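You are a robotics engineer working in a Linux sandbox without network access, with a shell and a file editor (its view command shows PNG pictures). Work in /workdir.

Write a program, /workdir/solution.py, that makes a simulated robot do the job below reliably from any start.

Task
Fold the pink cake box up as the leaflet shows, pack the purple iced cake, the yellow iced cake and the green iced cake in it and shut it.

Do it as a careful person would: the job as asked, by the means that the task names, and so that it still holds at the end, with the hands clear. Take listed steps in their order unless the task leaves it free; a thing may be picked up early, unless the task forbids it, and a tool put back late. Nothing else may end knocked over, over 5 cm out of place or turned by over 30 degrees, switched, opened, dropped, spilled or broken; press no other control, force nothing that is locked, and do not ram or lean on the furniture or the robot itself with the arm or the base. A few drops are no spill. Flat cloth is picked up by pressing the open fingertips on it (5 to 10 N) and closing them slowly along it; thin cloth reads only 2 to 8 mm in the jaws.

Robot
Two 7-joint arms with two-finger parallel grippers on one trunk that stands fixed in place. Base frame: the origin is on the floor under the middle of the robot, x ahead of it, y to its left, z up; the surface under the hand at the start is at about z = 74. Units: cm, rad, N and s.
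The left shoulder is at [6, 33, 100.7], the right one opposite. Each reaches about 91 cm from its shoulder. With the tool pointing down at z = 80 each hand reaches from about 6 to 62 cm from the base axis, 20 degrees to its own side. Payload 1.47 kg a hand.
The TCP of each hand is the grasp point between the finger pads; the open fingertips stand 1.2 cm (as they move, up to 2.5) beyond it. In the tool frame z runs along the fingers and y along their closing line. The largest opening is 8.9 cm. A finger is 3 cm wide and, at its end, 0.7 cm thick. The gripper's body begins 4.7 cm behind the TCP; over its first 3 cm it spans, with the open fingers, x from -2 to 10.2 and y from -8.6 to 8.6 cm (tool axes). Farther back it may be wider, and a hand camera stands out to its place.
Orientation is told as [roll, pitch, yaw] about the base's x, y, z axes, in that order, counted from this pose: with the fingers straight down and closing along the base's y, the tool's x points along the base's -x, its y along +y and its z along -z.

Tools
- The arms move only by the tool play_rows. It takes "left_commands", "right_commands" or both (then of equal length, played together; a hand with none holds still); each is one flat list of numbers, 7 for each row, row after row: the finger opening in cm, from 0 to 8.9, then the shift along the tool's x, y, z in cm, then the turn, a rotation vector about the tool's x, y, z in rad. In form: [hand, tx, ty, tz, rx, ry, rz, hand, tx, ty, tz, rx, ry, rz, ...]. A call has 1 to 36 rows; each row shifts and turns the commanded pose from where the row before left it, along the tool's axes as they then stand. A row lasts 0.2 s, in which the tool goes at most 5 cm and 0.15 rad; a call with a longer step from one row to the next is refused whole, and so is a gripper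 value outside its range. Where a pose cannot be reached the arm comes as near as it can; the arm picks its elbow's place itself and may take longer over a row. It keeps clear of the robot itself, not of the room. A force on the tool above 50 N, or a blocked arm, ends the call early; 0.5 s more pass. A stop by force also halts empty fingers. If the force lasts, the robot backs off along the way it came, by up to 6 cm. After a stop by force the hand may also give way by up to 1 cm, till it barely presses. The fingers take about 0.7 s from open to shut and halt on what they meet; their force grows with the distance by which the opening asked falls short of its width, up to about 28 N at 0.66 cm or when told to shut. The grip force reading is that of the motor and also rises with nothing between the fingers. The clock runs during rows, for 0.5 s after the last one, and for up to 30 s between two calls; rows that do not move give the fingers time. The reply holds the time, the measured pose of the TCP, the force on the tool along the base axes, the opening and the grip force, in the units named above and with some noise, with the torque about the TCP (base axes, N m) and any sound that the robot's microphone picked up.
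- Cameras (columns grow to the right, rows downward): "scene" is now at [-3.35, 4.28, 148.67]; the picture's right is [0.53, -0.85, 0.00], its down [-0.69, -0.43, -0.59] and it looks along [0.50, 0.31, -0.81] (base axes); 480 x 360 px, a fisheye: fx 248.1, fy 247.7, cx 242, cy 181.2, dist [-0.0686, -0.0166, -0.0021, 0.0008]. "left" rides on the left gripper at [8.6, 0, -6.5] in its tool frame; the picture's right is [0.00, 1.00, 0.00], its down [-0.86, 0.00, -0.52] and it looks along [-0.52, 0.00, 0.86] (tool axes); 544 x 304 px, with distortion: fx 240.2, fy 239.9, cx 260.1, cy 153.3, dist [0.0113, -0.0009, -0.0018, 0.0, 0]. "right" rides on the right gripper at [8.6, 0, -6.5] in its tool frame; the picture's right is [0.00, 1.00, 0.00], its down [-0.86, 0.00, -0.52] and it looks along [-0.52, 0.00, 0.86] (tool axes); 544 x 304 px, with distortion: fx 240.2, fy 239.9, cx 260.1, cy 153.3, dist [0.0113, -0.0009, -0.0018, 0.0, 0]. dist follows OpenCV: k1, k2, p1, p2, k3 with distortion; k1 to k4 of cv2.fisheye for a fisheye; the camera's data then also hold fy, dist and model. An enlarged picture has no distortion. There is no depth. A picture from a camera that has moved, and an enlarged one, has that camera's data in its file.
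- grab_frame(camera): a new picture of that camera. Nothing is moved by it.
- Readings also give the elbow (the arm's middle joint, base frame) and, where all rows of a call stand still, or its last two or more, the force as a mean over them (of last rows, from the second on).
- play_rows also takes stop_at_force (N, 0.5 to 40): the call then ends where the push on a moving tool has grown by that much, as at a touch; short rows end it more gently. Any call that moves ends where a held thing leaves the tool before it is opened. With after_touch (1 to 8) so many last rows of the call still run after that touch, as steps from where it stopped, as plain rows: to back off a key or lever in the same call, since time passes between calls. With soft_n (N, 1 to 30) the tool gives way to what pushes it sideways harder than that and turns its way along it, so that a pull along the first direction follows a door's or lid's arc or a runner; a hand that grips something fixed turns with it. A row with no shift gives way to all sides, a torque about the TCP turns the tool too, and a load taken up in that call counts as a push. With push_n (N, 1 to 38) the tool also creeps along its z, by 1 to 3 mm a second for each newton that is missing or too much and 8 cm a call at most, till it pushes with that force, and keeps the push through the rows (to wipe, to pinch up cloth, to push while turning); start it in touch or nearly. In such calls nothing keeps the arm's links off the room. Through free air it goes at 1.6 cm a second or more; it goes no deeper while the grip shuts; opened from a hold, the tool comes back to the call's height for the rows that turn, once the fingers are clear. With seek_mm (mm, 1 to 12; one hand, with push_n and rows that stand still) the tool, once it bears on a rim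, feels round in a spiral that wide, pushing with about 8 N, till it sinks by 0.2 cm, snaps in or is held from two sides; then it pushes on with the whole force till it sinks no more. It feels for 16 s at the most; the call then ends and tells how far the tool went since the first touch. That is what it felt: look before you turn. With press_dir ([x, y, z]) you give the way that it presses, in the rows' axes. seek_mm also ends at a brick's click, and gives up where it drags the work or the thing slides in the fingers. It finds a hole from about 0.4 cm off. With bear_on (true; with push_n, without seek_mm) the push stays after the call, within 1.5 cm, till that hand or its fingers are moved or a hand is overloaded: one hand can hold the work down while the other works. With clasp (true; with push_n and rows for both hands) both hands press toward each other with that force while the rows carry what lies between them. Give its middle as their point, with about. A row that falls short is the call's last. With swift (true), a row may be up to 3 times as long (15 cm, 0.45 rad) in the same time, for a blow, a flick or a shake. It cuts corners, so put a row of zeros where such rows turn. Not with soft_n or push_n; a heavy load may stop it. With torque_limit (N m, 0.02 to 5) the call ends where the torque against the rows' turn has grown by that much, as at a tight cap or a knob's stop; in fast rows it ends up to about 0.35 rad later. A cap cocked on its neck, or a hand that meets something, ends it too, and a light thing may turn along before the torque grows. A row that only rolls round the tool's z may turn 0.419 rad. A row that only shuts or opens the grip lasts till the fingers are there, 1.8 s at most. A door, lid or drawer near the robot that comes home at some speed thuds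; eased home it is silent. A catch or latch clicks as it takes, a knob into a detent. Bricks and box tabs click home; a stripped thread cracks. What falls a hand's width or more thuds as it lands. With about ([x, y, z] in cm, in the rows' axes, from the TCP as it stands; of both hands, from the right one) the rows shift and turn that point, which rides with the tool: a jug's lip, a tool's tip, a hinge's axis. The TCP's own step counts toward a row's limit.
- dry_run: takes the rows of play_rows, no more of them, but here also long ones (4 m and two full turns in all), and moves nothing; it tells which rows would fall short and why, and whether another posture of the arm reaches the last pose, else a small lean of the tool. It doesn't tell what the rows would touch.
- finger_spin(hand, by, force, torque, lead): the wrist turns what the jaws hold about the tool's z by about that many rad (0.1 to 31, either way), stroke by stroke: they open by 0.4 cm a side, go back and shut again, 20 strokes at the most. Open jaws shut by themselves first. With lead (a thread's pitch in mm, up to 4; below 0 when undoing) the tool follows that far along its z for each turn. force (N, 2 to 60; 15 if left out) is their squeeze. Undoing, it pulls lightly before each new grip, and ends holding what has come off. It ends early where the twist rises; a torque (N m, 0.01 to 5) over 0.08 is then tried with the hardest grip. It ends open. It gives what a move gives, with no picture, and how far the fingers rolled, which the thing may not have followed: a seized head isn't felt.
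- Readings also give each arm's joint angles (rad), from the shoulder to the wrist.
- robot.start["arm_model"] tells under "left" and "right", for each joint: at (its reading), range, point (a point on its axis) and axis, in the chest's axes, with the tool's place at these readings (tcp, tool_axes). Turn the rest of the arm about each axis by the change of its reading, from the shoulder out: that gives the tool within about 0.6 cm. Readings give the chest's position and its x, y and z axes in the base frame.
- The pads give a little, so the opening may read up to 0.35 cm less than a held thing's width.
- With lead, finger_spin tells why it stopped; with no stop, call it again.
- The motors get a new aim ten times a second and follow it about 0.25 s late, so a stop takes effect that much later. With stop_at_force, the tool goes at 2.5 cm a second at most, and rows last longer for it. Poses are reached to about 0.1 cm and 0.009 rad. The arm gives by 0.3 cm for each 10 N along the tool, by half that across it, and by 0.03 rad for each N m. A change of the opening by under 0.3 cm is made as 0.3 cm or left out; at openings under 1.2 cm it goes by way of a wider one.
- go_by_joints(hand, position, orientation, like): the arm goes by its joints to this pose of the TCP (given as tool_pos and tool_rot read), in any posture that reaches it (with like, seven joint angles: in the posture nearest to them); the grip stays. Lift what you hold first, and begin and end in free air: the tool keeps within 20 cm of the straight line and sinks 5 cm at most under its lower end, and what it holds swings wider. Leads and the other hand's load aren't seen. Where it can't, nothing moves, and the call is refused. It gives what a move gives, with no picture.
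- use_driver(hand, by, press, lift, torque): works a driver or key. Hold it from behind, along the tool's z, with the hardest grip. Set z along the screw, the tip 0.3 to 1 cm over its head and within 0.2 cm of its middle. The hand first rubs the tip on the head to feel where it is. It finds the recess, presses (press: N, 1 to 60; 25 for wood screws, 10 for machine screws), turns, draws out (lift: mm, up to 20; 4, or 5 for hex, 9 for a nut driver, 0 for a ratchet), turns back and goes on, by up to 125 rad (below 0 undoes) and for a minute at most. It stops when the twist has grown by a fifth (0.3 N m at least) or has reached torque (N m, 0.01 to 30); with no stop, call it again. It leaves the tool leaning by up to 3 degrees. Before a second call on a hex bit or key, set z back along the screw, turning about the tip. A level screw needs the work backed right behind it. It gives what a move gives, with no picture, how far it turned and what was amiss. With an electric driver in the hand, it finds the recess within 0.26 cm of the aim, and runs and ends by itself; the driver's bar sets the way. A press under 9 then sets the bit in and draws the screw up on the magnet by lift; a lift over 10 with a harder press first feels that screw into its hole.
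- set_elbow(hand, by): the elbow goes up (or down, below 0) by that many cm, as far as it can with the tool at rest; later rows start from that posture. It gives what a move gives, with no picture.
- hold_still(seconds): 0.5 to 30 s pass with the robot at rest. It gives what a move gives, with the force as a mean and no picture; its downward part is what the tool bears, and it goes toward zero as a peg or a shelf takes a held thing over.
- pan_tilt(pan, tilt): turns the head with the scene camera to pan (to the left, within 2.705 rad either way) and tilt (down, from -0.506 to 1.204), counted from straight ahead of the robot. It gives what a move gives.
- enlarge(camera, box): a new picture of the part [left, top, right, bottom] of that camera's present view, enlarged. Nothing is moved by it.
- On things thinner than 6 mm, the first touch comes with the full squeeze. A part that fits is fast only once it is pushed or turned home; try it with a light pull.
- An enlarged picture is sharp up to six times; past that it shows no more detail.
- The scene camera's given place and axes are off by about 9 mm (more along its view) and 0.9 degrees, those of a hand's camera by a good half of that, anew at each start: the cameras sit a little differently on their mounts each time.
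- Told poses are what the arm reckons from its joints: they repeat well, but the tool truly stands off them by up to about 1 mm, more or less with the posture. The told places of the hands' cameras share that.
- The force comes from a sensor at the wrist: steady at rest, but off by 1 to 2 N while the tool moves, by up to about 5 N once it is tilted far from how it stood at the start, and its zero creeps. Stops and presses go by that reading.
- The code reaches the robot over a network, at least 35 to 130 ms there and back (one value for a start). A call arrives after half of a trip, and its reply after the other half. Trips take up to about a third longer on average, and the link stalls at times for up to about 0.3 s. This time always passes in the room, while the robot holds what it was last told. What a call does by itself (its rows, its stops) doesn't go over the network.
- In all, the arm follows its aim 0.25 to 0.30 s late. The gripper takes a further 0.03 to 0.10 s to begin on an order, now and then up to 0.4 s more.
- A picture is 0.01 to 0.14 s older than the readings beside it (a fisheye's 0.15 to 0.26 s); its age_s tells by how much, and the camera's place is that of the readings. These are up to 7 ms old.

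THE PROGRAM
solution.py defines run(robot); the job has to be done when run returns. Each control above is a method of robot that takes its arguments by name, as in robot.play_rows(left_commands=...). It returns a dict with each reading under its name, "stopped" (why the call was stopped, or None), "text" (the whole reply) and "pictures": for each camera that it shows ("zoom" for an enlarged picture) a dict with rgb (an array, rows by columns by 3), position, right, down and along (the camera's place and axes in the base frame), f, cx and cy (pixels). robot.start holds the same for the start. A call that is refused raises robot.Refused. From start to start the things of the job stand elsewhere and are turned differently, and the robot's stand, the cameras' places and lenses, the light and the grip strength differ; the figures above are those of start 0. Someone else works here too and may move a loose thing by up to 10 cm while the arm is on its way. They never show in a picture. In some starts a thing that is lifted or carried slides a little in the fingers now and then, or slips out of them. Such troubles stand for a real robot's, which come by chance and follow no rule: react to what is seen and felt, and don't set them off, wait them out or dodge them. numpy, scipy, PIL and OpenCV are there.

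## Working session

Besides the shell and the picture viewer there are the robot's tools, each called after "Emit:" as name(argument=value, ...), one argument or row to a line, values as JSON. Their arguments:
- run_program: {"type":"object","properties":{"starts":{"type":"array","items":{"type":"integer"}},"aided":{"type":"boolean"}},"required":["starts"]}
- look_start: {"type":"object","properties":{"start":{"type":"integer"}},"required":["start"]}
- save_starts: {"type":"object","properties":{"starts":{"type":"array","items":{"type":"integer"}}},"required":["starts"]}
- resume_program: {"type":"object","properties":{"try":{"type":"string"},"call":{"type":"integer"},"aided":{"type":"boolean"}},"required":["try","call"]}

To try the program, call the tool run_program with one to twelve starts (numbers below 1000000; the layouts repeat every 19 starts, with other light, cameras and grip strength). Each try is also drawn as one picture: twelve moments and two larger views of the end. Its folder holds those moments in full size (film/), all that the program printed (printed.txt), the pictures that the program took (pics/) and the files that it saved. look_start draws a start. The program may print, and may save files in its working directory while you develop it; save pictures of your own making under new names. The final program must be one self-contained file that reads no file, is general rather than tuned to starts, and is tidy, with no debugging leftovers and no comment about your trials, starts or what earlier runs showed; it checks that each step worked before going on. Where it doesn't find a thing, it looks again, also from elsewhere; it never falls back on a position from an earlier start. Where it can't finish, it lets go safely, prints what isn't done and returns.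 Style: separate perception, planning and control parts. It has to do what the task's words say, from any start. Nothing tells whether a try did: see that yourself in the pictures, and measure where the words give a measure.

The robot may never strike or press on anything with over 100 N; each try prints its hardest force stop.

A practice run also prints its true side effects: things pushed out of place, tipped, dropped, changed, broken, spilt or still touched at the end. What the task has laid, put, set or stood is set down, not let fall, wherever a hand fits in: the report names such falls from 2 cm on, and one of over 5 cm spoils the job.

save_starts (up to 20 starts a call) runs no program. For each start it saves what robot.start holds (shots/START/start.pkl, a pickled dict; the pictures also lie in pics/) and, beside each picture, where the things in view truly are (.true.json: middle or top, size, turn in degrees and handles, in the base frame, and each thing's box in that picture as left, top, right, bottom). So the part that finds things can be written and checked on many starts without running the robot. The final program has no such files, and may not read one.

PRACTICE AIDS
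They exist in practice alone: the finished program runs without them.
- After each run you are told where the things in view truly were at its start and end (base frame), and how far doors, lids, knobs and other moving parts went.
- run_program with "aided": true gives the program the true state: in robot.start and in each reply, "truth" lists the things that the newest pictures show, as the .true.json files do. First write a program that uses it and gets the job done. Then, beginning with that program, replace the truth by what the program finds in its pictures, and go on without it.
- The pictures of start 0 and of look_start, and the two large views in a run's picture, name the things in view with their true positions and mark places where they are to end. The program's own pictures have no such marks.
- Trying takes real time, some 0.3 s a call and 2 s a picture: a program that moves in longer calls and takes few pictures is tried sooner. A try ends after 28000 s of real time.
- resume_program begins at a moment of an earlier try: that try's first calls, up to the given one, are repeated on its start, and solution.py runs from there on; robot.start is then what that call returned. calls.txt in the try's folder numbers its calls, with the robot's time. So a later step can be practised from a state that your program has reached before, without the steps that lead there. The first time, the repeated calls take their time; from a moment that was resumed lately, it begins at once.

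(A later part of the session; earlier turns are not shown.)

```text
truly, at the end (base frame, cm): pink cake box middle [47.2, 12.3, 74.1], turned -3.0 degrees; purple iced cake middle [42.4, 13.2, 75.5], turned -94.0 degrees; pink cake box inside top [47.2, 12.5, 74.3], turned -3.0 degrees; yellow iced cake middle [47.4, 12.9, 75.5], turned 94.0 degrees; green iced cake middle [52.2, 12.7, 75.5], turned 86.0 degrees; napkin middle [58.1, -24.4, 75.9], its own corners [[56.6, -27.1, 74.0], [47.6, -22.7, 74.1], [56.8, -15.9, 74.6], [70.9, -31.4, 74.1]], 24% lying open; pink cake box wall top middle [46.8, 6.0, 78.5], turned to 81.1 degrees (shut 90.0, open 0.0); pink cake box front wall middle [46.8, 5.6, 76.3], turned to 89.4 degrees (shut 90.0, open 0.0); pink cake box inner wall middle [46.8, 6.3, 76.4], turned to 97.8 degrees (shut 90.0, open 0.0); pink cake box lid flap middle [46.9, 6.8, 76.7], turned to 86.4 degrees (shut 90.0, open 0.0); pink cake box left front ear middle [40.9, 6.3, 76.3], turned to 89.6 degrees (shut 90.0, open 0.0); pink cake box right front ear middle [52.7, 5.6, 76.3], turned to 89.6 degrees (shut 90.0, open 0.0); pink cake box back wall middle [47.6, 19.1, 76.3], turned to 87.1 degrees (shut 90.0, open 0.0); pink cake box left back ear middle [41.4, 19.0, 76.3], turned to 89.4 degrees (shut 90.0, open 0.0); pink cake box right back ear middle [53.8, 18.3, 76.3], turned to 89.4 degrees (shut 90.0, open 0.0); pink cake box lid middle [47.2, 13.0, 78.4], turned to 93.1 degrees (shut 90.0, open 0.0)
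truly, parts that move: pink cake box right side turns from 90 (shut) to 0 (open) degrees: 0 at the start, -0.1 to 158.2 on the way, 90.9 at the end; pink cake box right front ear turns from 90 (shut) to 0 (open) degrees: -0 at the start, -70.5 to 149.2 on the way, 89.6 at the end; pink cake box right back ear turns from 90 (shut) to 0 (open) degrees: 0 at the start, -70.5 to 144.2 on the way, 89.4 at the end; pink cake box left front ear turns from 90 (shut) to 0 (open) degrees: -0 at the start, -72.6 to 147.8 on the way, 89.6 at the end; pink cake box right lid wing turns from 90 (shut) to 0 (open) degrees: 0 at the start, 0 to 156.8 on the way, 93.1 at the end; pink cake box left side turns from 90 (shut) to 0 (open) degrees: 0 at the start, 0 to 158.8 on the way, 90.6 at the end; pink cake box front wall turns from 90 (shut) to 0 (open) degrees: -0 at the start, -0 to 90.8 on the way, 89.4 at the end; pink cake box wall top turns from 90 (shut) to 0 (open) degrees: -0 at the start, -0.1 to 99 on the way, 81.1 at the end
The box is folded, packed and shut.
END [695 1108s] real 1176

start 13: the program ran to its end; ended at 1100 s after 672 calls; force stops 0; side effects: none; picture: runs/089_start13/film.png
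truly, at the start (base frame, cm): pink cake box middle [41.3, 20.3, 74.1], turned -64.0 degrees; purple iced cake middle [33.2, 47.2, 75.2], turned -1.0 degrees; pink cake box inside top [41.5, 20.4, 74.3], turned -64.0 degrees; yellow iced cake middle [45.7, 44.2, 75.2], turned -77.0 degrees; green iced cake middle [39.3, -2.4, 75.2], turned 12.0 degrees; pink cake box right front ear middle [38.0, 6.6, 74.1], turned to -0.0 degrees (shut 90.0, open 0.0); pink cake box right side middle [46.1, 10.6, 74.1], turned to 0.0 degrees (shut 90.0, open 0.0); pink cake box front wall middle [33.4, 16.4, 74.1], turned to -0.0 degrees (shut 90.0, open 0.0); pink cake box wall top middle [31.2, 15.3, 74.1], turned to -0.0 degrees (shut 90.0, open 0.0); pink cake box left front ear middle [28.4, 25.9, 74.1], turned to -0.0 degrees (shut 90.0, open 0.0); pink cake box inner wall middle [29.0, 14.2, 74.1], turned to 0.0 degrees (shut 90.0, open 0.0); pink cake box left side middle [36.5, 30.0, 74.1], turned to 0.0 degrees (shut 90.0, open 0.0); pink cake box right back ear middle [53.9, 14.5, 74.1], turned to 0.0 degrees (shut 90.0, open 0.0); pink cake box left back ear middle [44.3, 33.8, 74.1], turned to 0.0 degrees (shut 90.0, open 0.0); pink cake box back wall middle [49.2, 24.2, 74.1], turned to -0.0 degrees (shut 90.0, open 0.0); pink cake box left lid wing middle [52.5, 36.8, 74.1], turned to 0.0 degrees (shut 90.0, open 0.0)
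truly, at the end (base frame, cm): pink cake box middle [43.7, 8.0, 74.1], turned -4.0 degrees; purple iced cake middle [38.8, 8.9, 75.5], turned 87.0 degrees; pink cake box inside top [43.7, 8.2, 74.3], turned -4.0 degrees; yellow iced cake middle [43.8, 8.5, 75.5], turned -90.0 degrees; green iced cake middle [48.7, 8.2, 75.5], turned 86.0 degrees; napkin middle [53.1, -29.4, 75.9], its own corners [[51.6, -32.1, 74.0], [42.6, -27.7, 74.1], [51.8, -20.9, 74.6], [65.9, -36.5, 74.1]], 24% lying open; pink cake box wall top middle [43.3, 1.7, 78.5], turned to 81.2 degrees (shut 90.0, open 0.0); pink cake box front wall middle [43.2, 1.3, 76.3], turned to 89.4 degrees (shut 90.0, open 0.0); pink cake box inner wall middle [43.3, 2.0, 76.4], turned to 97.7 degrees (shut 90.0, open 0.0); pink cake box lid flap middle [43.3, 2.5, 76.9], turned to 87.2 degrees (shut 90.0, open 0.0); pink cake box left front ear middle [37.4, 2.1, 76.3], turned to 89.6 degrees (shut 90.0, open 0.0); pink cake box right front ear middle [49.2, 1.2, 76.3], turned to 89.6 degrees (shut 90.0, open 0.0); pink cake box left back ear middle [38.0, 14.8, 76.3], turned to 89.4 degrees (shut 90.0, open 0.0); pink cake box back wall middle [44.2, 14.7, 76.3], turned to 87.0 degrees (shut 90.0, open 0.0); pink cake box right back ear middle [50.4, 13.9, 76.3], turned to 89.4 degrees (shut 90.0, open 0.0); pink cake box lid middle [43.8, 8.7, 78.6], turned to 92.1 degrees (shut 90.0, open 0.0)
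truly, parts that move: pink cake box right front ear turns from 90 (shut) to 0 (open) degrees: -0 at the start, -69.6 to 145.6 on the way, 89.6 at the end; pink cake box right side turns from 90 (shut) to 0 (open) degrees: 0 at the start, 0 to 157.9 on the way, 90.6 at the end; pink cake box front wall turns from 90 (shut) to 0 (open) degrees: -0 at the start, -0 to 90.7 on the way, 89.4 at the end; pink cake box wall top turns from 90 (shut) to 0 (open) degrees: -0 at the start, -0.1 to 98.5 on the way, 81.2 at the end; pink cake box left front ear turns from 90 (shut) to 0 (open) degrees: -0 at the start, -69.2 to 150.1 on the way, 89.6 at the end; pink cake box inner wall turns from 90 (shut) to 0 (open) degrees: 0 at the start, 0 to 109.4 on the way, 97.7 at the end; pink cake box left side turns from 90 (shut) to 0 (open) degrees: 0 at the start, 0 to 157.7 on the way, 90.7 at the end; pink cake box right back ear turns from 90 (shut) to 0 (open) degrees: 0 at the start, -69.5 to 143.8 on the way, 89.4 at the end
The box is folded, packed and shut.
END [672 1100s] real 1191

start 14: the program ran to its end; ended at 1144 s after 720 calls; force stops 0; side effects: none; picture: runs/089_start14/film.png
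truly, at the start (base frame, cm): pink cake box middle [37.5, 25.9, 74.1], turned -86.0 degrees; purple iced cake middle [40.3, 52.4, 75.2], turned 107.0 degrees; pink cake box inside top [37.7, 26.0, 74.3], turned -86.0 degrees; yellow iced cake middle [51.7, 46.0, 75.2], turned 41.0 degrees; green iced cake middle [36.5, 5.6, 75.2], turned 130.0 degrees; pink cake box right back ear middle [47.1, 15.9, 74.1], turned to 0.0 degrees (shut 90.0, open 0.0); pink cake box right side middle [38.4, 15.2, 74.1], turned to 0.0 degrees (shut 90.0, open 0.0); pink cake box right lid wing middle [55.6, 17.5, 74.1], turned to 0.0 degrees (shut 90.0, open 0.0); pink cake box right front ear middle [29.4, 14.5, 74.1], turned to -0.0 degrees (shut 90.0, open 0.0); pink cake box back wall middle [46.3, 26.6, 74.1], turned to -0.0 degrees (shut 90.0, open 0.0); napkin middle [53.0, -24.4, 75.9], its own corners [[51.6, -27.1, 74.0], [42.5, -22.7, 74.1], [51.8, -15.9, 74.6], [65.9, -31.5, 74.1]], 24% lying open; pink cake box lid middle [54.6, 27.3, 74.1], turned to -0.0 degrees (shut 90.0, open 0.0); pink cake box left side middle [36.7, 36.7, 74.1], turned to 0.0 degrees (shut 90.0, open 0.0); pink cake box front wall middle [28.7, 25.3, 74.1], turned to -0.0 degrees (shut 90.0, open 0.0); pink cake box left back ear middle [45.4, 37.4, 74.1], turned to 0.0 degrees (shut 90.0, open 0.0); pink cake box left front ear middle [27.7, 36.0, 74.1], turned to -0.0 degrees (shut 90.0, open 0.0)
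truly, at the end (base frame, cm): pink cake box middle [47.1, 12.6, 74.1], turned -2.0 degrees; purple iced cake middle [42.0, 13.4, 75.5], turned 88.0 degrees; pink cake box inside top [47.1, 12.8, 74.3], turned -2.0 degrees; yellow iced cake middle [47.1, 13.3, 75.5], turned 88.0 degrees; green iced cake middle [52.2, 13.0, 75.5], turned 89.0 degrees; napkin middle [53.0, -24.4, 75.9], its own corners [[51.6, -27.1, 74.0], [42.5, -22.7, 74.1], [51.8, -15.9, 74.6], [65.9, -31.5, 74.1]], 24% lying open; pink cake box wall top middle [46.8, 6.3, 78.5], turned to 81.2 degrees (shut 90.0, open 0.0); pink cake box front wall middle [46.8, 6.0, 76.3], turned to 89.4 degrees (shut 90.0, open 0.0); pink cake box inner wall middle [46.9, 6.7, 76.4], turned to 97.7 degrees (shut 90.0, open 0.0); pink cake box left front ear middle [40.9, 6.5, 76.3], turned to 89.6 degrees (shut 90.0, open 0.0); pink cake box lid flap middle [46.9, 7.1, 76.3], turned to 84.8 degrees (shut 90.0, open 0.0); pink cake box right front ear middle [52.8, 6.1, 76.3], turned to 89.6 degrees (shut 90.0, open 0.0); pink cake box back wall middle [47.4, 19.4, 76.3], turned to 87.2 degrees (shut 90.0, open 0.0); pink cake box left back ear middle [41.2, 19.2, 76.3], turned to 89.4 degrees (shut 90.0, open 0.0); pink cake box right back ear middle [53.5, 18.7, 76.3], turned to 89.4 degrees (shut 90.0, open 0.0); pink cake box lid middle [47.1, 13.3, 78.2], turned to 94.8 degrees (shut 90.0, open 0.0)
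truly, parts that move: pink cake box right back ear turns from 90 (shut) to 0 (open) degrees: 0 at the start, -70.1 to 143.8 on the way, 89.4 at the end; pink cake box right side turns from 90 (shut) to 0 (open) degrees: 0 at the start, -0.4 to 158 on the way, 90.6 at the end; pink cake box right lid wing turns from 90 (shut) to 0 (open) degrees: 0 at the start, 0 to 159.6 on the way, 94.7 at the end; pink cake box right front ear turns from 90 (shut) to 0 (open) degrees: -0 at the start, -70.2 to 149.7 on the way, 89.6 at the end; pink cake box back wall turns from 90 (shut) to 0 (open) degrees: -0 at the start, -0.2 to 90.6 on the way, 87.2 at the end; pink cake box lid turns from 90 (shut) to 0 (open) degrees: -0 at the start, -0.2 to 94.8 on the way, 94.8 at the end; pink cake box left side turns from 90 (shut) to 0 (open) degrees: 0 at the start, 0 to 157.9 on the way, 90.3 at the end; pink cake box front wall turns from 90 (shut) to 0 (open) degrees: -0 at the start, -0 to 90.8 on the way, 89.4 at the end
Could not fold the flap: the edge slipped off the pad
The box is folded, packed and shut.
END [720 1144s] real 1210

start 17: the program ran to its end; ended at 1119 s after 695 calls; force stops 0; side effects: none; picture: runs/089_start17/film.png
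truly, at the start (base frame, cm): pink cake box middle [44.8, 14.5, 74.1], turned -73.0 degrees; purple iced cake middle [43.5, 38.5, 75.2], turned -122.0 degrees; pink cake box inside top [45.0, 14.5, 74.3], turned -73.0 degrees; yellow iced cake middle [35.3, 37.5, 75.2], turned -172.0 degrees; green iced cake middle [54.4, -7.2, 75.2], turned -18.0 degrees; pink cake box right front ear middle [39.4, 1.5, 74.1], turned to -0.0 degrees (shut 90.0, open 0.0); pink cake box front wall middle [36.4, 11.9, 74.1], turned to -0.0 degrees (shut 90.0, open 0.0); pink cake box right side middle [48.0, 4.1, 74.1], turned to 0.0 degrees (shut 90.0, open 0.0); pink cake box wall top middle [34.0, 11.2, 74.1], turned to -0.0 degrees (shut 90.0, open 0.0); pink cake box inner wall middle [31.7, 10.4, 74.1], turned to 0.0 degrees (shut 90.0, open 0.0); pink cake box right back ear middle [56.4, 6.8, 74.1], turned to 0.0 degrees (shut 90.0, open 0.0); pink cake box left side middle [41.7, 24.8, 74.1], turned to 0.0 degrees (shut 90.0, open 0.0); pink cake box left front ear middle [33.0, 22.1, 74.1], turned to -0.0 degrees (shut 90.0, open 0.0); pink cake box back wall middle [53.3, 17.1, 74.1], turned to -0.0 degrees (shut 90.0, open 0.0); pink cake box left back ear middle [50.0, 27.4, 74.1], turned to 0.0 degrees (shut 90.0, open 0.0); pink cake box right lid wing middle [64.3, 10.2, 74.1], turned to 0.0 degrees (shut 90.0, open 0.0)
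truly, at the end (base frame, cm): pink cake box middle [46.7, 2.7, 74.1], turned -2.0 degrees; purple iced cake middle [41.7, 3.5, 75.5], turned -93.0 degrees; pink cake box inside top [46.7, 2.9, 74.3], turned -2.0 degrees; yellow iced cake middle [46.8, 3.3, 75.5], turned -92.0 degrees; napkin middle [53.0, -34.4, 75.9], its own corners [[51.6, -37.1, 74.0], [42.5, -32.7, 74.1], [51.8, -25.9, 74.6], [65.9, -41.5, 74.1]], 24% lying open; pink cake box wall top middle [46.5, -3.6, 78.5], turned to 81.7 degrees (shut 90.0, open 0.0); pink cake box front wall middle [46.5, -3.9, 76.3], turned to 89.4 degrees (shut 90.0, open 0.0); pink cake box inner wall middle [46.5, -3.2, 76.4], turned to 97.3 degrees (shut 90.0, open 0.0); pink cake box lid flap middle [46.5, -2.8, 76.6], turned to 85.9 degrees (shut 90.0, open 0.0); pink cake box right front ear middle [52.4, -3.8, 76.3], turned to 89.6 degrees (shut 90.0, open 0.0); pink cake box back wall middle [46.9, 9.5, 76.3], turned to 87.1 degrees (shut 90.0, open 0.0); pink cake box left back ear middle [40.7, 9.3, 76.3], turned to 89.4 degrees (shut 90.0, open 0.0); pink cake box right back ear middle [53.1, 8.9, 76.3], turned to 89.4 degrees (shut 90.0, open 0.0); pink cake box lid middle [46.7, 3.4, 78.4], turned to 93.6 degrees (shut 90.0, open 0.0); pink cake box left side middle [38.1, 3.0, 76.3], turned to 90.5 degrees (shut 90.0, open 0.0); pink cake box left lid wing middle [38.6, 3.5, 76.8], turned to 93.5 degrees (shut 90.0, open 0.0)
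truly, parts that move: pink cake box right front ear turns from 90 (shut) to 0 (open) degrees: -0 at the start, -70.9 to 147.6 on the way, 89.6 at the end; pink cake box front wall turns from 90 (shut) to 0 (open) degrees: -0 at the start, -0 to 90.7 on the way, 89.4 at the end; pink cake box right side turns from 90 (shut) to 0 (open) degrees: 0 at the start, 0 to 158.3 on the way, 90.3 at the end; pink cake box wall top turns from 90 (shut) to 0 (open) degrees: -0 at the start, -0.1 to 98.8 on the way, 81.7 at the end; pink cake box inner wall turns from 90 (shut) to 0 (open) degrees: 0 at the start, 0 to 109.2 on the way, 97.3 at the end; pink cake box right back ear turns from 90 (shut) to 0 (open) degrees: 0 at the start, -70.9 to 144.1 on the way, 89.4 at the end; pink cake box left side turns from 90 (shut) to 0 (open) degrees: 0 at the start, 0 to 158.8 on the way, 90.5 at the end; pink cake box left front ear turns from 90 (shut) to 0 (open) degrees: -0 at the start, -72.8 to 150.6 on the way, 89.6 at the end
Could not fold the flap: the edge slipped off the pad
The box is folded, packed and shut.
END [695 1119s] real 1192

start 18: the program ran to its end; ended at 1101 s after 714 calls; force stops 0; side effects: none; picture: runs/089_start18/film.png
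truly, at the start (base frame, cm): pink cake box middle [47.5, 12.4, 74.1], turned -70.0 degrees; purple iced cake middle [45.3, 31.1, 75.2], turned -51.0 degrees; pink cake box inside top [47.7, 12.4, 74.3], turned -70.0 degrees; yellow iced cake middle [38.7, 41.2, 75.2], turned -82.0 degrees; green iced cake middle [50.7, -7.1, 75.2], turned -174.0 degrees; pink cake box left back ear middle [52.0, 25.5, 74.1], turned to 0.0 degrees (shut 90.0, open 0.0); pink cake box left side middle [43.8, 22.5, 74.1], turned to 0.0 degrees (shut 90.0, open 0.0); pink cake box left lid wing middle [60.5, 27.6, 74.1], turned to 0.0 degrees (shut 90.0, open 0.0); pink cake box right front ear middle [42.8, -0.9, 74.1], turned to -0.0 degrees (shut 90.0, open 0.0); pink cake box left front ear middle [35.3, 19.4, 74.1], turned to -0.0 degrees (shut 90.0, open 0.0); pink cake box right side middle [51.3, 2.2, 74.1], turned to 0.0 degrees (shut 90.0, open 0.0); pink cake box front wall middle [39.2, 9.3, 74.1], turned to -0.0 degrees (shut 90.0, open 0.0); pink cake box wall top middle [36.9, 8.5, 74.1], turned to -0.0 degrees (shut 90.0, open 0.0); pink cake box inner wall middle [34.6, 7.6, 74.1], turned to 0.0 degrees (shut 90.0, open 0.0); pink cake box right back ear middle [59.5, 5.3, 74.1], turned to 0.0 degrees (shut 90.0, open 0.0); pink cake box back wall middle [55.8, 15.4, 74.1], turned to -0.0 degrees (shut 90.0, open 0.0)
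truly, at the end (base frame, cm): pink cake box middle [47.5, 2.8, 74.1], turned -2.0 degrees; purple iced cake middle [42.4, 3.3, 75.5], turned -92.0 degrees; pink cake box inside top [47.5, 3.0, 74.3], turned -2.0 degrees; yellow iced cake middle [47.3, 3.2, 75.5], turned -90.0 degrees; napkin middle [53.1, -34.4, 75.9], its own corners [[51.6, -37.1, 74.0], [42.6, -32.7, 74.1], [51.8, -25.9, 74.6], [65.9, -41.5, 74.1]], 24% lying open; pink cake box wall top middle [47.3, -3.5, 78.5], turned to 81.7 degrees (shut 90.0, open 0.0); pink cake box front wall middle [47.3, -3.9, 76.3], turned to 89.4 degrees (shut 90.0, open 0.0); pink cake box inner wall middle [47.3, -3.2, 76.4], turned to 97.2 degrees (shut 90.0, open 0.0); pink cake box lid flap middle [47.3, -2.7, 76.4], turned to 85.2 degrees (shut 90.0, open 0.0); pink cake box right front ear middle [53.2, -3.8, 76.2], turned to 89.6 degrees (shut 90.0, open 0.0); pink cake box back wall middle [47.8, 9.6, 76.3], turned to 87.2 degrees (shut 90.0, open 0.0); pink cake box left back ear middle [41.6, 9.4, 76.2], turned to 89.4 degrees (shut 90.0, open 0.0); pink cake box right back ear middle [53.9, 8.9, 76.2], turned to 89.4 degrees (shut 90.0, open 0.0); pink cake box lid middle [47.5, 3.5, 78.3], turned to 94.3 degrees (shut 90.0, open 0.0); pink cake box left side middle [38.9, 3.1, 76.3], turned to 91.1 degrees (shut 90.0, open 0.0); pink cake box left lid wing middle [39.4, 3.6, 76.7], turned to 91.9 degrees (shut 90.0, open 0.0)
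truly, parts that move: pink cake box left back ear turns from 90 (shut) to 0 (open) degrees: 0 at the start, -71.8 to 146.2 on the way, 89.4 at the end; pink cake box left side turns from 90 (shut) to 0 (open) degrees: 0 at the start, 0 to 158.5 on the way, 91.1 at the end; pink cake box left lid wing turns from 90 (shut) to 0 (open) degrees: 0 at the start, 0 to 154.8 on the way, 91.9 at the end; pink cake box right front ear turns from 90 (shut) to 0 (open) degrees: -0 at the start, -71.2 to 145.1 on the way, 89.6 at the end; pink cake box left front ear turns from 90 (shut) to 0 (open) degrees: -0 at the start, -71.9 to 151.2 on the way, 89.6 at the end; pink cake box right side turns from 90 (shut) to 0 (open) degrees: 0 at the start, 0 to 158.4 on the way, 91.1 at the end; pink cake box front wall turns from 90 (shut) to 0 (open) degrees: -0 at the start, -0 to 90.7 on the way, 89.4 at the end; pink cake box wall top turns from 90 (shut) to 0 (open) degrees: -0 at the start, -0.1 to 99.1 on the way, 81.7 at the end
The box is folded, packed and shut.
END [714 1101s] real 1178

start 9: the program ran to its end; ended at 1113 s after 719 calls; force stops 0; side effects: none; picture: runs/089_start9/film.png
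truly, at the start (base frame, cm): pink cake box middle [46.5, 19.9, 74.1], turned -72.0 degrees; purple iced cake middle [53.7, 43.2, 75.2], turned -58.0 degrees; pink cake box inside top [46.7, 20.0, 74.3], turned -72.0 degrees; yellow iced cake middle [29.3, 34.1, 75.2], turned 91.0 degrees; green iced cake middle [35.3, -13.0, 75.2], turned -87.0 degrees; pink cake box right front ear middle [41.1, 6.9, 74.1], turned to -0.0 degrees (shut 90.0, open 0.0); pink cake box right side middle [49.8, 9.6, 74.1], turned to 0.0 degrees (shut 90.0, open 0.0); pink cake box left front ear middle [34.6, 27.5, 74.1], turned to -0.0 degrees (shut 90.0, open 0.0); pink cake box right back ear middle [58.1, 12.3, 74.1], turned to 0.0 degrees (shut 90.0, open 0.0); pink cake box front wall middle [38.1, 17.2, 74.1], turned to -0.0 degrees (shut 90.0, open 0.0); pink cake box wall top middle [35.7, 16.5, 74.1], turned to -0.0 degrees (shut 90.0, open 0.0); pink cake box inner wall middle [33.4, 15.7, 74.1], turned to 0.0 degrees (shut 90.0, open 0.0); pink cake box left side middle [43.2, 30.2, 74.1], turned to 0.0 degrees (shut 90.0, open 0.0); pink cake box back wall middle [54.9, 22.6, 74.1], turned to -0.0 degrees (shut 90.0, open 0.0); pink cake box right lid wing middle [66.0, 15.8, 74.1], turned to 0.0 degrees (shut 90.0, open 0.0); pink cake box left back ear middle [51.6, 32.8, 74.1], turned to 0.0 degrees (shut 90.0, open 0.0)
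truly, at the end (base frame, cm): pink cake box middle [47.0, 2.4, 74.1], turned -4.0 degrees; purple iced cake middle [42.1, 3.4, 75.5], turned -94.0 degrees; pink cake box inside top [47.0, 2.6, 74.3], turned -4.0 degrees; yellow iced cake middle [47.1, 3.1, 75.5], turned 87.0 degrees; green iced cake middle [52.0, 2.7, 75.5], turned -94.0 degrees; napkin middle [53.0, -34.4, 75.9], its own corners [[51.6, -37.1, 74.0], [42.5, -32.7, 74.1], [51.8, -25.9, 74.6], [65.9, -41.5, 74.1]], 24% lying open; pink cake box wall top middle [46.6, -3.9, 78.5], turned to 81.2 degrees (shut 90.0, open 0.0); pink cake box front wall middle [46.6, -4.2, 76.3], turned to 89.4 degrees (shut 90.0, open 0.0); pink cake box inner wall middle [46.6, -3.5, 76.4], turned to 97.7 degrees (shut 90.0, open 0.0); pink cake box left front ear middle [40.7, -3.5, 76.3], turned to 89.6 degrees (shut 90.0, open 0.0); pink cake box lid flap middle [46.7, -3.1, 76.2], turned to 84.3 degrees (shut 90.0, open 0.0); pink cake box right front ear middle [52.5, -4.3, 76.3], turned to 89.6 degrees (shut 90.0, open 0.0); pink cake box back wall middle [47.4, 9.2, 76.3], turned to 87.3 degrees (shut 90.0, open 0.0); pink cake box left back ear middle [41.2, 9.2, 76.3], turned to 89.4 degrees (shut 90.0, open 0.0); pink cake box right back ear middle [53.6, 8.4, 76.3], turned to 89.4 degrees (shut 90.0, open 0.0); pink cake box lid middle [47.0, 3.1, 78.2], turned to 95.3 degrees (shut 90.0, open 0.0)
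truly, parts that move: pink cake box right front ear turns from 90 (shut) to 0 (open) degrees: -0 at the start, -71.2 to 147.5 on the way, 89.6 at the end; pink cake box right side turns from 90 (shut) to 0 (open) degrees: 0 at the start, -0.1 to 158.3 on the way, 90.5 at the end; pink cake box left front ear turns from 90 (shut) to 0 (open) degrees: -0 at the start, -69.9 to 149 on the way, 89.6 at the end; pink cake box right back ear turns from 90 (shut) to 0 (open) degrees: 0 at the start, -71.1 to 144.1 on the way, 89.4 at the end; pink cake box front wall turns from 90 (shut) to 0 (open) degrees: -0 at the start, -0 to 90.7 on the way, 89.4 at the end; pink cake box wall top turns from 90 (shut) to 0 (open) degrees: -0 at the start, -0.1 to 98.4 on the way, 81.2 at the end; pink cake box inner wall turns from 90 (shut) to 0 (open) degrees: 0 at the start, 0 to 109.4 on the way, 97.7 at the end; pink cake box left side turns from 90 (shut) to 0 (open) degrees: 0 at the start, 0 to 157.9 on the way, 90.5 at the end
The box is folded, packed and shut.
END [719 1112s] real 1185

start 16: the program ran to its end; ended at 1150 s after 692 calls; force stops 1, the hardest at 53 N; side effects: none; picture: runs/089_start16/film.png
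truly, at the start (base frame, cm): pink cake box middle [40.8, 30.7, 74.1], turned -111.0 degrees; purple iced cake middle [30.6, 54.7, 75.2], turned 54.0 degrees; pink cake box inside top [41.0, 30.7, 74.3], turned -111.0 degrees; yellow iced cake middle [53.1, 48.9, 75.2], turned 127.0 degrees; green iced cake middle [38.4, 11.5, 75.2], turned 13.0 degrees; pink cake box right back ear middle [45.1, 17.5, 74.1], turned to 0.0 degrees (shut 90.0, open 0.0); pink cake box right lid wing middle [53.5, 15.3, 74.1], turned to 0.0 degrees (shut 90.0, open 0.0); pink cake box inner wall middle [28.0, 35.7, 74.1], turned to 0.0 degrees (shut 90.0, open 0.0); pink cake box wall top middle [30.3, 34.8, 74.1], turned to -0.0 degrees (shut 90.0, open 0.0); pink cake box front wall middle [32.6, 33.9, 74.1], turned to -0.0 degrees (shut 90.0, open 0.0); pink cake box right side middle [36.9, 20.6, 74.1], turned to 0.0 degrees (shut 90.0, open 0.0); pink cake box left front ear middle [36.3, 44.0, 74.1], turned to -0.0 degrees (shut 90.0, open 0.0); pink cake box back wall middle [49.0, 27.5, 74.1], turned to -0.0 degrees (shut 90.0, open 0.0); pink cake box left side middle [44.7, 40.8, 74.1], turned to 0.0 degrees (shut 90.0, open 0.0); pink cake box lid middle [56.8, 24.5, 74.1], turned to -0.0 degrees (shut 90.0, open 0.0); pink cake box right front ear middle [28.5, 23.9, 74.1], turned to -0.0 degrees (shut 90.0, open 0.0)
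truly, at the end (base frame, cm): pink cake box middle [46.1, 16.9, 74.1], turned -2.0 degrees; purple iced cake middle [41.2, 17.5, 75.5], turned 88.0 degrees; pink cake box inside top [46.1, 17.0, 74.3], turned -2.0 degrees; yellow iced cake middle [46.2, 17.4, 75.5], turned 90.0 degrees; green iced cake middle [51.0, 17.3, 75.5], turned 87.0 degrees; napkin middle [53.0, -19.4, 75.9], its own corners [[51.6, -22.1, 74.0], [42.5, -17.7, 74.1], [51.8, -10.9, 74.6], [65.9, -26.5, 74.1]], 24% lying open; pink cake box wall top middle [45.9, 10.5, 78.5], turned to 81.3 degrees (shut 90.0, open 0.0); pink cake box front wall middle [45.9, 10.2, 76.3], turned to 89.4 degrees (shut 90.0, open 0.0); pink cake box inner wall middle [45.9, 10.9, 76.4], turned to 97.6 degrees (shut 90.0, open 0.0); pink cake box left front ear middle [40.0, 10.7, 76.3], turned to 89.6 degrees (shut 90.0, open 0.0); pink cake box lid flap middle [45.9, 11.3, 76.8], turned to 86.7 degrees (shut 90.0, open 0.0); pink cake box right front ear middle [51.8, 10.4, 76.3], turned to 89.6 degrees (shut 90.0, open 0.0); pink cake box back wall middle [46.2, 23.6, 76.3], turned to 87.0 degrees (shut 90.0, open 0.0); pink cake box left back ear middle [40.1, 23.4, 76.3], turned to 89.4 degrees (shut 90.0, open 0.0); pink cake box right back ear middle [52.4, 23.1, 76.3], turned to 89.4 degrees (shut 90.0, open 0.0); pink cake box lid middle [46.1, 17.6, 78.5], turned to 92.7 degrees (shut 90.0, open 0.0)
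truly, parts that move: pink cake box right back ear turns from 90 (shut) to 0 (open) degrees: 0 at the start, -70.2 to 144.7 on the way, 89.4 at the end; pink cake box right lid wing turns from 90 (shut) to 0 (open) degrees: 0 at the start, 0 to 158.9 on the way, 94.3 at the end; pink cake box inner wall turns from 90 (shut) to 0 (open) degrees: 0 at the start, 0 to 109.5 on the way, 97.6 at the end; pink cake box wall top turns from 90 (shut) to 0 (open) degrees: -0 at the start, -0.1 to 98.9 on the way, 81.3 at the end; pink cake box front wall turns from 90 (shut) to 0 (open) degrees: -0 at the start, -0 to 90.7 on the way, 89.4 at the end; pink cake box right side turns from 90 (shut) to 0 (open) degrees: 0 at the start, -0.2 to 158.1 on the way, 90.8 at the end; pink cake box left front ear turns from 90 (shut) to 0 (open) degrees: -0 at the start, -71.9 to 148.1 on the way, 89.6 at the end; pink cake box back wall turns from 90 (shut) to 0 (open) degrees: -0 at the start, -0.3 to 90.6 on the way, 87 at the end
Could not fold the far wing: stopped (right hand): the force on the tool passed its limit at 53 N (the readings are from after the stop) (hand on the other arm); the commanded pose is now the measured one
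The box is folded, packed and shut.
END [692 1150s] real 1208
```

```bash
cd /workdir; for d in runs/089_*; do echo "$d: $(grep -E 'FOLLOW' $d/dbg.txt | sed 's/.*mode/m/; s/ at \[.*\] \S* err//' | tr '\n' ';') $(grep -c 'INJECT high' $d/dbg.txt) $(grep -c 'held thing' $d/dbg.txt)"; done; grep -n -A22 "fold the far wing" runs/089_start16/dbg.txt | head -50 | cut -c1-220
```

```text
runs/089_start0: m 1 0.0 [-0.03  0.19] -0.0;m 1 5.4 [0.07 0.16] -0.0;m 1 6.4 [0.03 0.05] -0.1; 0 2
runs/089_start1: m 2 0.0 [-0.24  0.07] -0.1;m 2 0.0 [-0.2   0.09] -0.0;m 2 0.0 [-0.15  0.08] -0.1; 3 0
runs/089_start1029: m 0 0.0 [-0.1  -0.04] 0.3;m 0 0.0 [-0.11 -0.05] 0.3;m 0 0.0 [-0.09 -0.03] 0.3; 0 0
runs/089_start11: m 2 0.0 [-0.06 -0.02] 0.5;m 2 0.0 [-0.09 -0.01] 0.5;m 2 0.0 [-0.05 -0.01] 0.5; 3 2
runs/089_start13: m 2 0.0 [-0.01 -0.08] -0.7;m 2 0.0 [-0.   -0.07] -0.8;m 2 0.0 [ 0.01 -0.06] -0.8; 3 2
runs/089_start14: m 0 0.0 [-0.02  0.02] -0.5;m 0 0.0 [-0.04  0.04] -0.5;m 0 0.0 [-0.01  0.05] -0.6; 0 1
runs/089_start16: m 0 0.0 [-0.08 -0.12] 0.5;m 0 0.0 [-0.1  -0.13] 0.5;m 0 0.0 [-0.07 -0.11] 0.5; 0 1
runs/089_start17: m 1 0.0 [-0.06  0.03] -0.2;m 1 5.4 [-0.03  0.04] -0.2;m 1 6.4 [-0.06  0.04] -0.1; 0 2
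runs/089_start18: m 0 0.0 [-0.1 -0.1] 0.2;m 0 0.0 [-0.09 -0.11] 0.2;m 0 0.0 [-0.05 -0.08] 0.1; 0 0
runs/089_start22: m 1 0.0 [-0.12  0.07] -0.8;m 1 5.4 [-0.1   0.07] -0.8;m 1 6.4 [-0.13  0.06] -0.8; 0 2
runs/089_start3: m 1 0.0 [-0.02  0.07] 0.3;m 1 5.3 [-0.    0.05] 0.2;m 1 6.4 [-0.02  0.05] 0.4; 0 1
runs/089_start9: m 0 0.0 [-0.13 -0.  ] -0.2;m 0 0.0 [-0.1   0.03] -0.3;m 0 0.0 [-0.11  0.02] -0.2; 0 2
104:STEP 11 [437 744s] fold the far wing real 811 cpu 28
105-    STOP [438 747s] stopped (right hand): the force on the tool passed its limit at 53 N (the readings are from after the stop) (hand on the other arm); the commanded pose is now the measured one
106-    posture [438 747s] [-0.4  -0.27 -0.    2.39 -0.    1.02 -0.4 ] [1.04, 0.12, -1.412, 2.566, -1.834, -0.394, -1.703]
107:Could not fold the far wing: stopped (right hand): the force on the tool passed its limit at 53 N (the readings are from after the stop) (hand on the other arm); the commanded pose is now the measured one
108-    SHORT [441 752s] right [ 2.61 -0.86 -0.06] 0.054 [0.833, 1.077, 0.086, 1.086, 0.937, 0.63, 0.227]
109-    fit [449 763s] lrs 0.38/92 at [44.28 16.62 73.96] -1.3 err [-1.62  0.02] 0.7
110-    fit [449 763s] lrs 0.95/212 at [45.97 16.55 73.96] -2.0 err [ 0.07 -0.05] -0.0
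111-    fit [449 763s] lrs 0.95/212 at [45.97 16.55 73.96] -2.0 err [ 0.07 -0.05] -0.0
112-    hold [455 777s] [-4.3  -0.15 26.1 ] [ 0.1  -0.76  0.  ]
113-    fit [459 781s] ls 0.94/235 at [45.99 16.71 73.96] -2.0 err [-0.01 -0.09] 0.0
114-    fit [476 820s] ls 0.80/167 at [46.01 16.7  73.96] -1.9 err [ 0.01 -0.1 ] 0.1
115-    crease far wing 94.5 true 94.4
116-   = RS=92 LS=92 RFE=90 LFE=90 RBE=85 LBE=85 FW=89 WT=81 IW=98 LW=93 RW=94
117-STEP 12 [476 820s] fold the flap real 888 cpu 30
118-    SHORT [478 826s] right [-0.   -0.63 -2.44] 0.033 [0.935, 0.955, 0.199, 1.41, 1.169, 0.108, -0.103]
119-    fit [486 832s] lrs 0.92/357 at [45.98 16.66 73.96] -1.8 err [ 0.08 -0.14] 0.2
120-    hold [492 845s] [-1.29 -3.64 28.1 ] [-0.52 -0.41  0.  ]
121-    fit [496 847s] ls 0.97/246 at [46.06 16.88 73.96] -1.7 err [ 0.06 -0.12] 0.3
122-    fit [513 879s] ls 0.96/195 at [46.07 16.83 73.96] -1.6 err [ 0.07 -0.17] 0.4
123-    crease flap 64.5 true 65.8
124-   = RS=92 LS=92 RFE=90 LFE=90 RBE=85 LBE=85 FW=89 WT=81 IW=98 LID=1 LW=92 RW=94 FL=66
125-STEP 13 [513 879s] raise the back wall real 948 cpu 31
126-    SHORT [515 884s] right [-0.56 -0.37 -2.48] 0.03 [0.838, 0.869, 0.148, 1.51, 1.11, 0.337, -0.058]
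127-    fit [525 895s] lrs 0.92/442 at [46.05 16.82 73.96] -1.6 err [ 0.05 -0.08] 0.4
128-    fit [538 939s] rs 0.90/292 at [46.02 16.76 73.96] -1.2 err [ 0.02 -0.14] 0.8
129-    crease back wall 47.5 true 46.7
```

```bash
cd /workdir; grep -l "other arm\|itself" runs/0[5-8]*/dbg.txt runs/0[5-8]*/printed.txt | tr '\n' ' '; echo; sed -n '/^class Arm/,/^def /p' src/p3.py src/p1.py; grep -h "STOP" runs/0[6-8]*/dbg.txt | sed 's/.*s\] //; s/[0-9]\+/N/g' | cut -c1-130 | sort | uniq -c | sort -rn
```

```text
runs/089_start16/dbg.txt runs/089_start16/printed.txt 
class Arm:
    """An arm's kinematics, for choosing postures with the elbow up and the joints off their limits."""

    def __init__(self, start, side):
        model, chest, axes = start['arm_model'][side], vec(*start['chest position']), vec(*start['chest axes'])
        self.zero, (self.lowest, self.highest) = vec(*model['at']), vec(*model['range']).T
        self.points, self.axes = chest + model['point'] @ axes, model['axis'] @ axes
        self.tcp, self.rot = chest + model['tcp'] @ axes, (model['tool_axes'] @ axes).T
        self.shoulder = self.points[0]

    def forward(self, joints):
        turns = Rotation.from_rotvec(self.axes * (joints - self.zero)[:, None]).as_matrix()
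        rot, shift, points, axes = np.eye(3), np.zeros(3), np.zeros((7, 3)), np.zeros((7, 3))
        for i in range(7):
            points[i], axes[i] = rot @ self.points[i] + shift, rot @ self.axes[i]
            rot = rot @ turns[i]
            shift = points[i] - rot @ self.points[i]
        return rot @ self.tcp + shift, rot @ self.rot, points, axes

    def swivel(self, joints):
        shoulder, _, _, elbow, wrist = self.forward(joints)[2][:5]
        along = (wrist - shoulder) / norm(wrist - shoulder)
        top = UP - along * along[2]
        return np.arctan2((elbow - shoulder) @ np.cross(top, along), (elbow - shoulder) @ top)

    def solve(self, tcp, rot, swivel, joints):
        for _ in range(30):
            at, axes_at, points, axes = self.forward(joints)
            now = self.swivel(joints)
            error = np.r_[(tcp - at) / 30, Rotation.from_matrix(rot @ axes_at.T).as_rotvec(), swivel - now]
            if np.abs(error).max() < 1e-3:
                return wrap(joints, -np.pi, 2 * np.pi)
            swivel_slope = [(self.swivel(joints + 1e-4 * step) - now) / 1e-4 for step in np.eye(7)[:4]] + [0] * 3
            slope = np.vstack([np.cross(axes, at - points).T / 30, axes.T, swivel_slope])
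            change = slope.T @ np.linalg.solve(slope @ slope.T + 1e-4 * np.eye(7), error)
            joints = joints + change * min(1, 0.5 / np.abs(change).max())
        return None

    def posture(self, tcp, rot, present, wall, may_flip):
        x, y, _ = tcp - WRIST * rot[:, 2] - self.shoulder
        best = (np.inf, None)
        for swivel in (0, -20, 20, -40):
            for bend in ((0, 0.9), (0, -0.7), (1.4, 0.7), (-1.4, 0.7)):
                if best[0] < abs(swivel) / 40:
                    continue
                guess = vec(np.arctan2(y, x) * self.axes[0, 2], 0.4, 0, 1.9, *bend, 0)
                joints = self.solve(tcp, rot, np.radians(swivel), guess)
                margin = 0 if joints is None else np.minimum(joints - self.lowest, self.highest - joints).min()
                if margin > 0.05 and (may_flip or joints[5] > 0):
                    cost = (abs(swivel) / 40 + 6 * max(0, 0.5 - margin) + 0.1 * np.abs(joints - present).sum()
                            + 0.3 * abs(joints[4]) + 3 * max(0, 0.4 - abs(joints[5]))
                            + max(0, self.forward(joints)[2][2:, 1].max() + 12 - wall))
                    best = min(best, (cost, joints), key=lambda option: option[0])
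        return best[1]


def passing_height(box, start, end):
     64 stopped in row N (left hand): the held thing left the tool; the commanded pose is now the measured one
     62 stopped in row N (right hand): the held thing left the tool; the commanded pose is now the measured one
      4 stopped in row N (right hand): the arm was blocked (hand on something outside); the commanded pose is now the measured one
      4 stopped in row N (left hand): the force on the tool passed its limit at N N (the readings are from after the stop); the commanded 
      2 stopped (left hand): the held thing left the tool; the commanded pose is now the measured one
      1 stopped in row N (right hand): the force on the tool passed its limit at N N (the readings are from after the stop); the commanded
      1 stopped (right hand): the force on the tool passed its limit at N N (the readings are from after the stop) (hand on the other arm)
```

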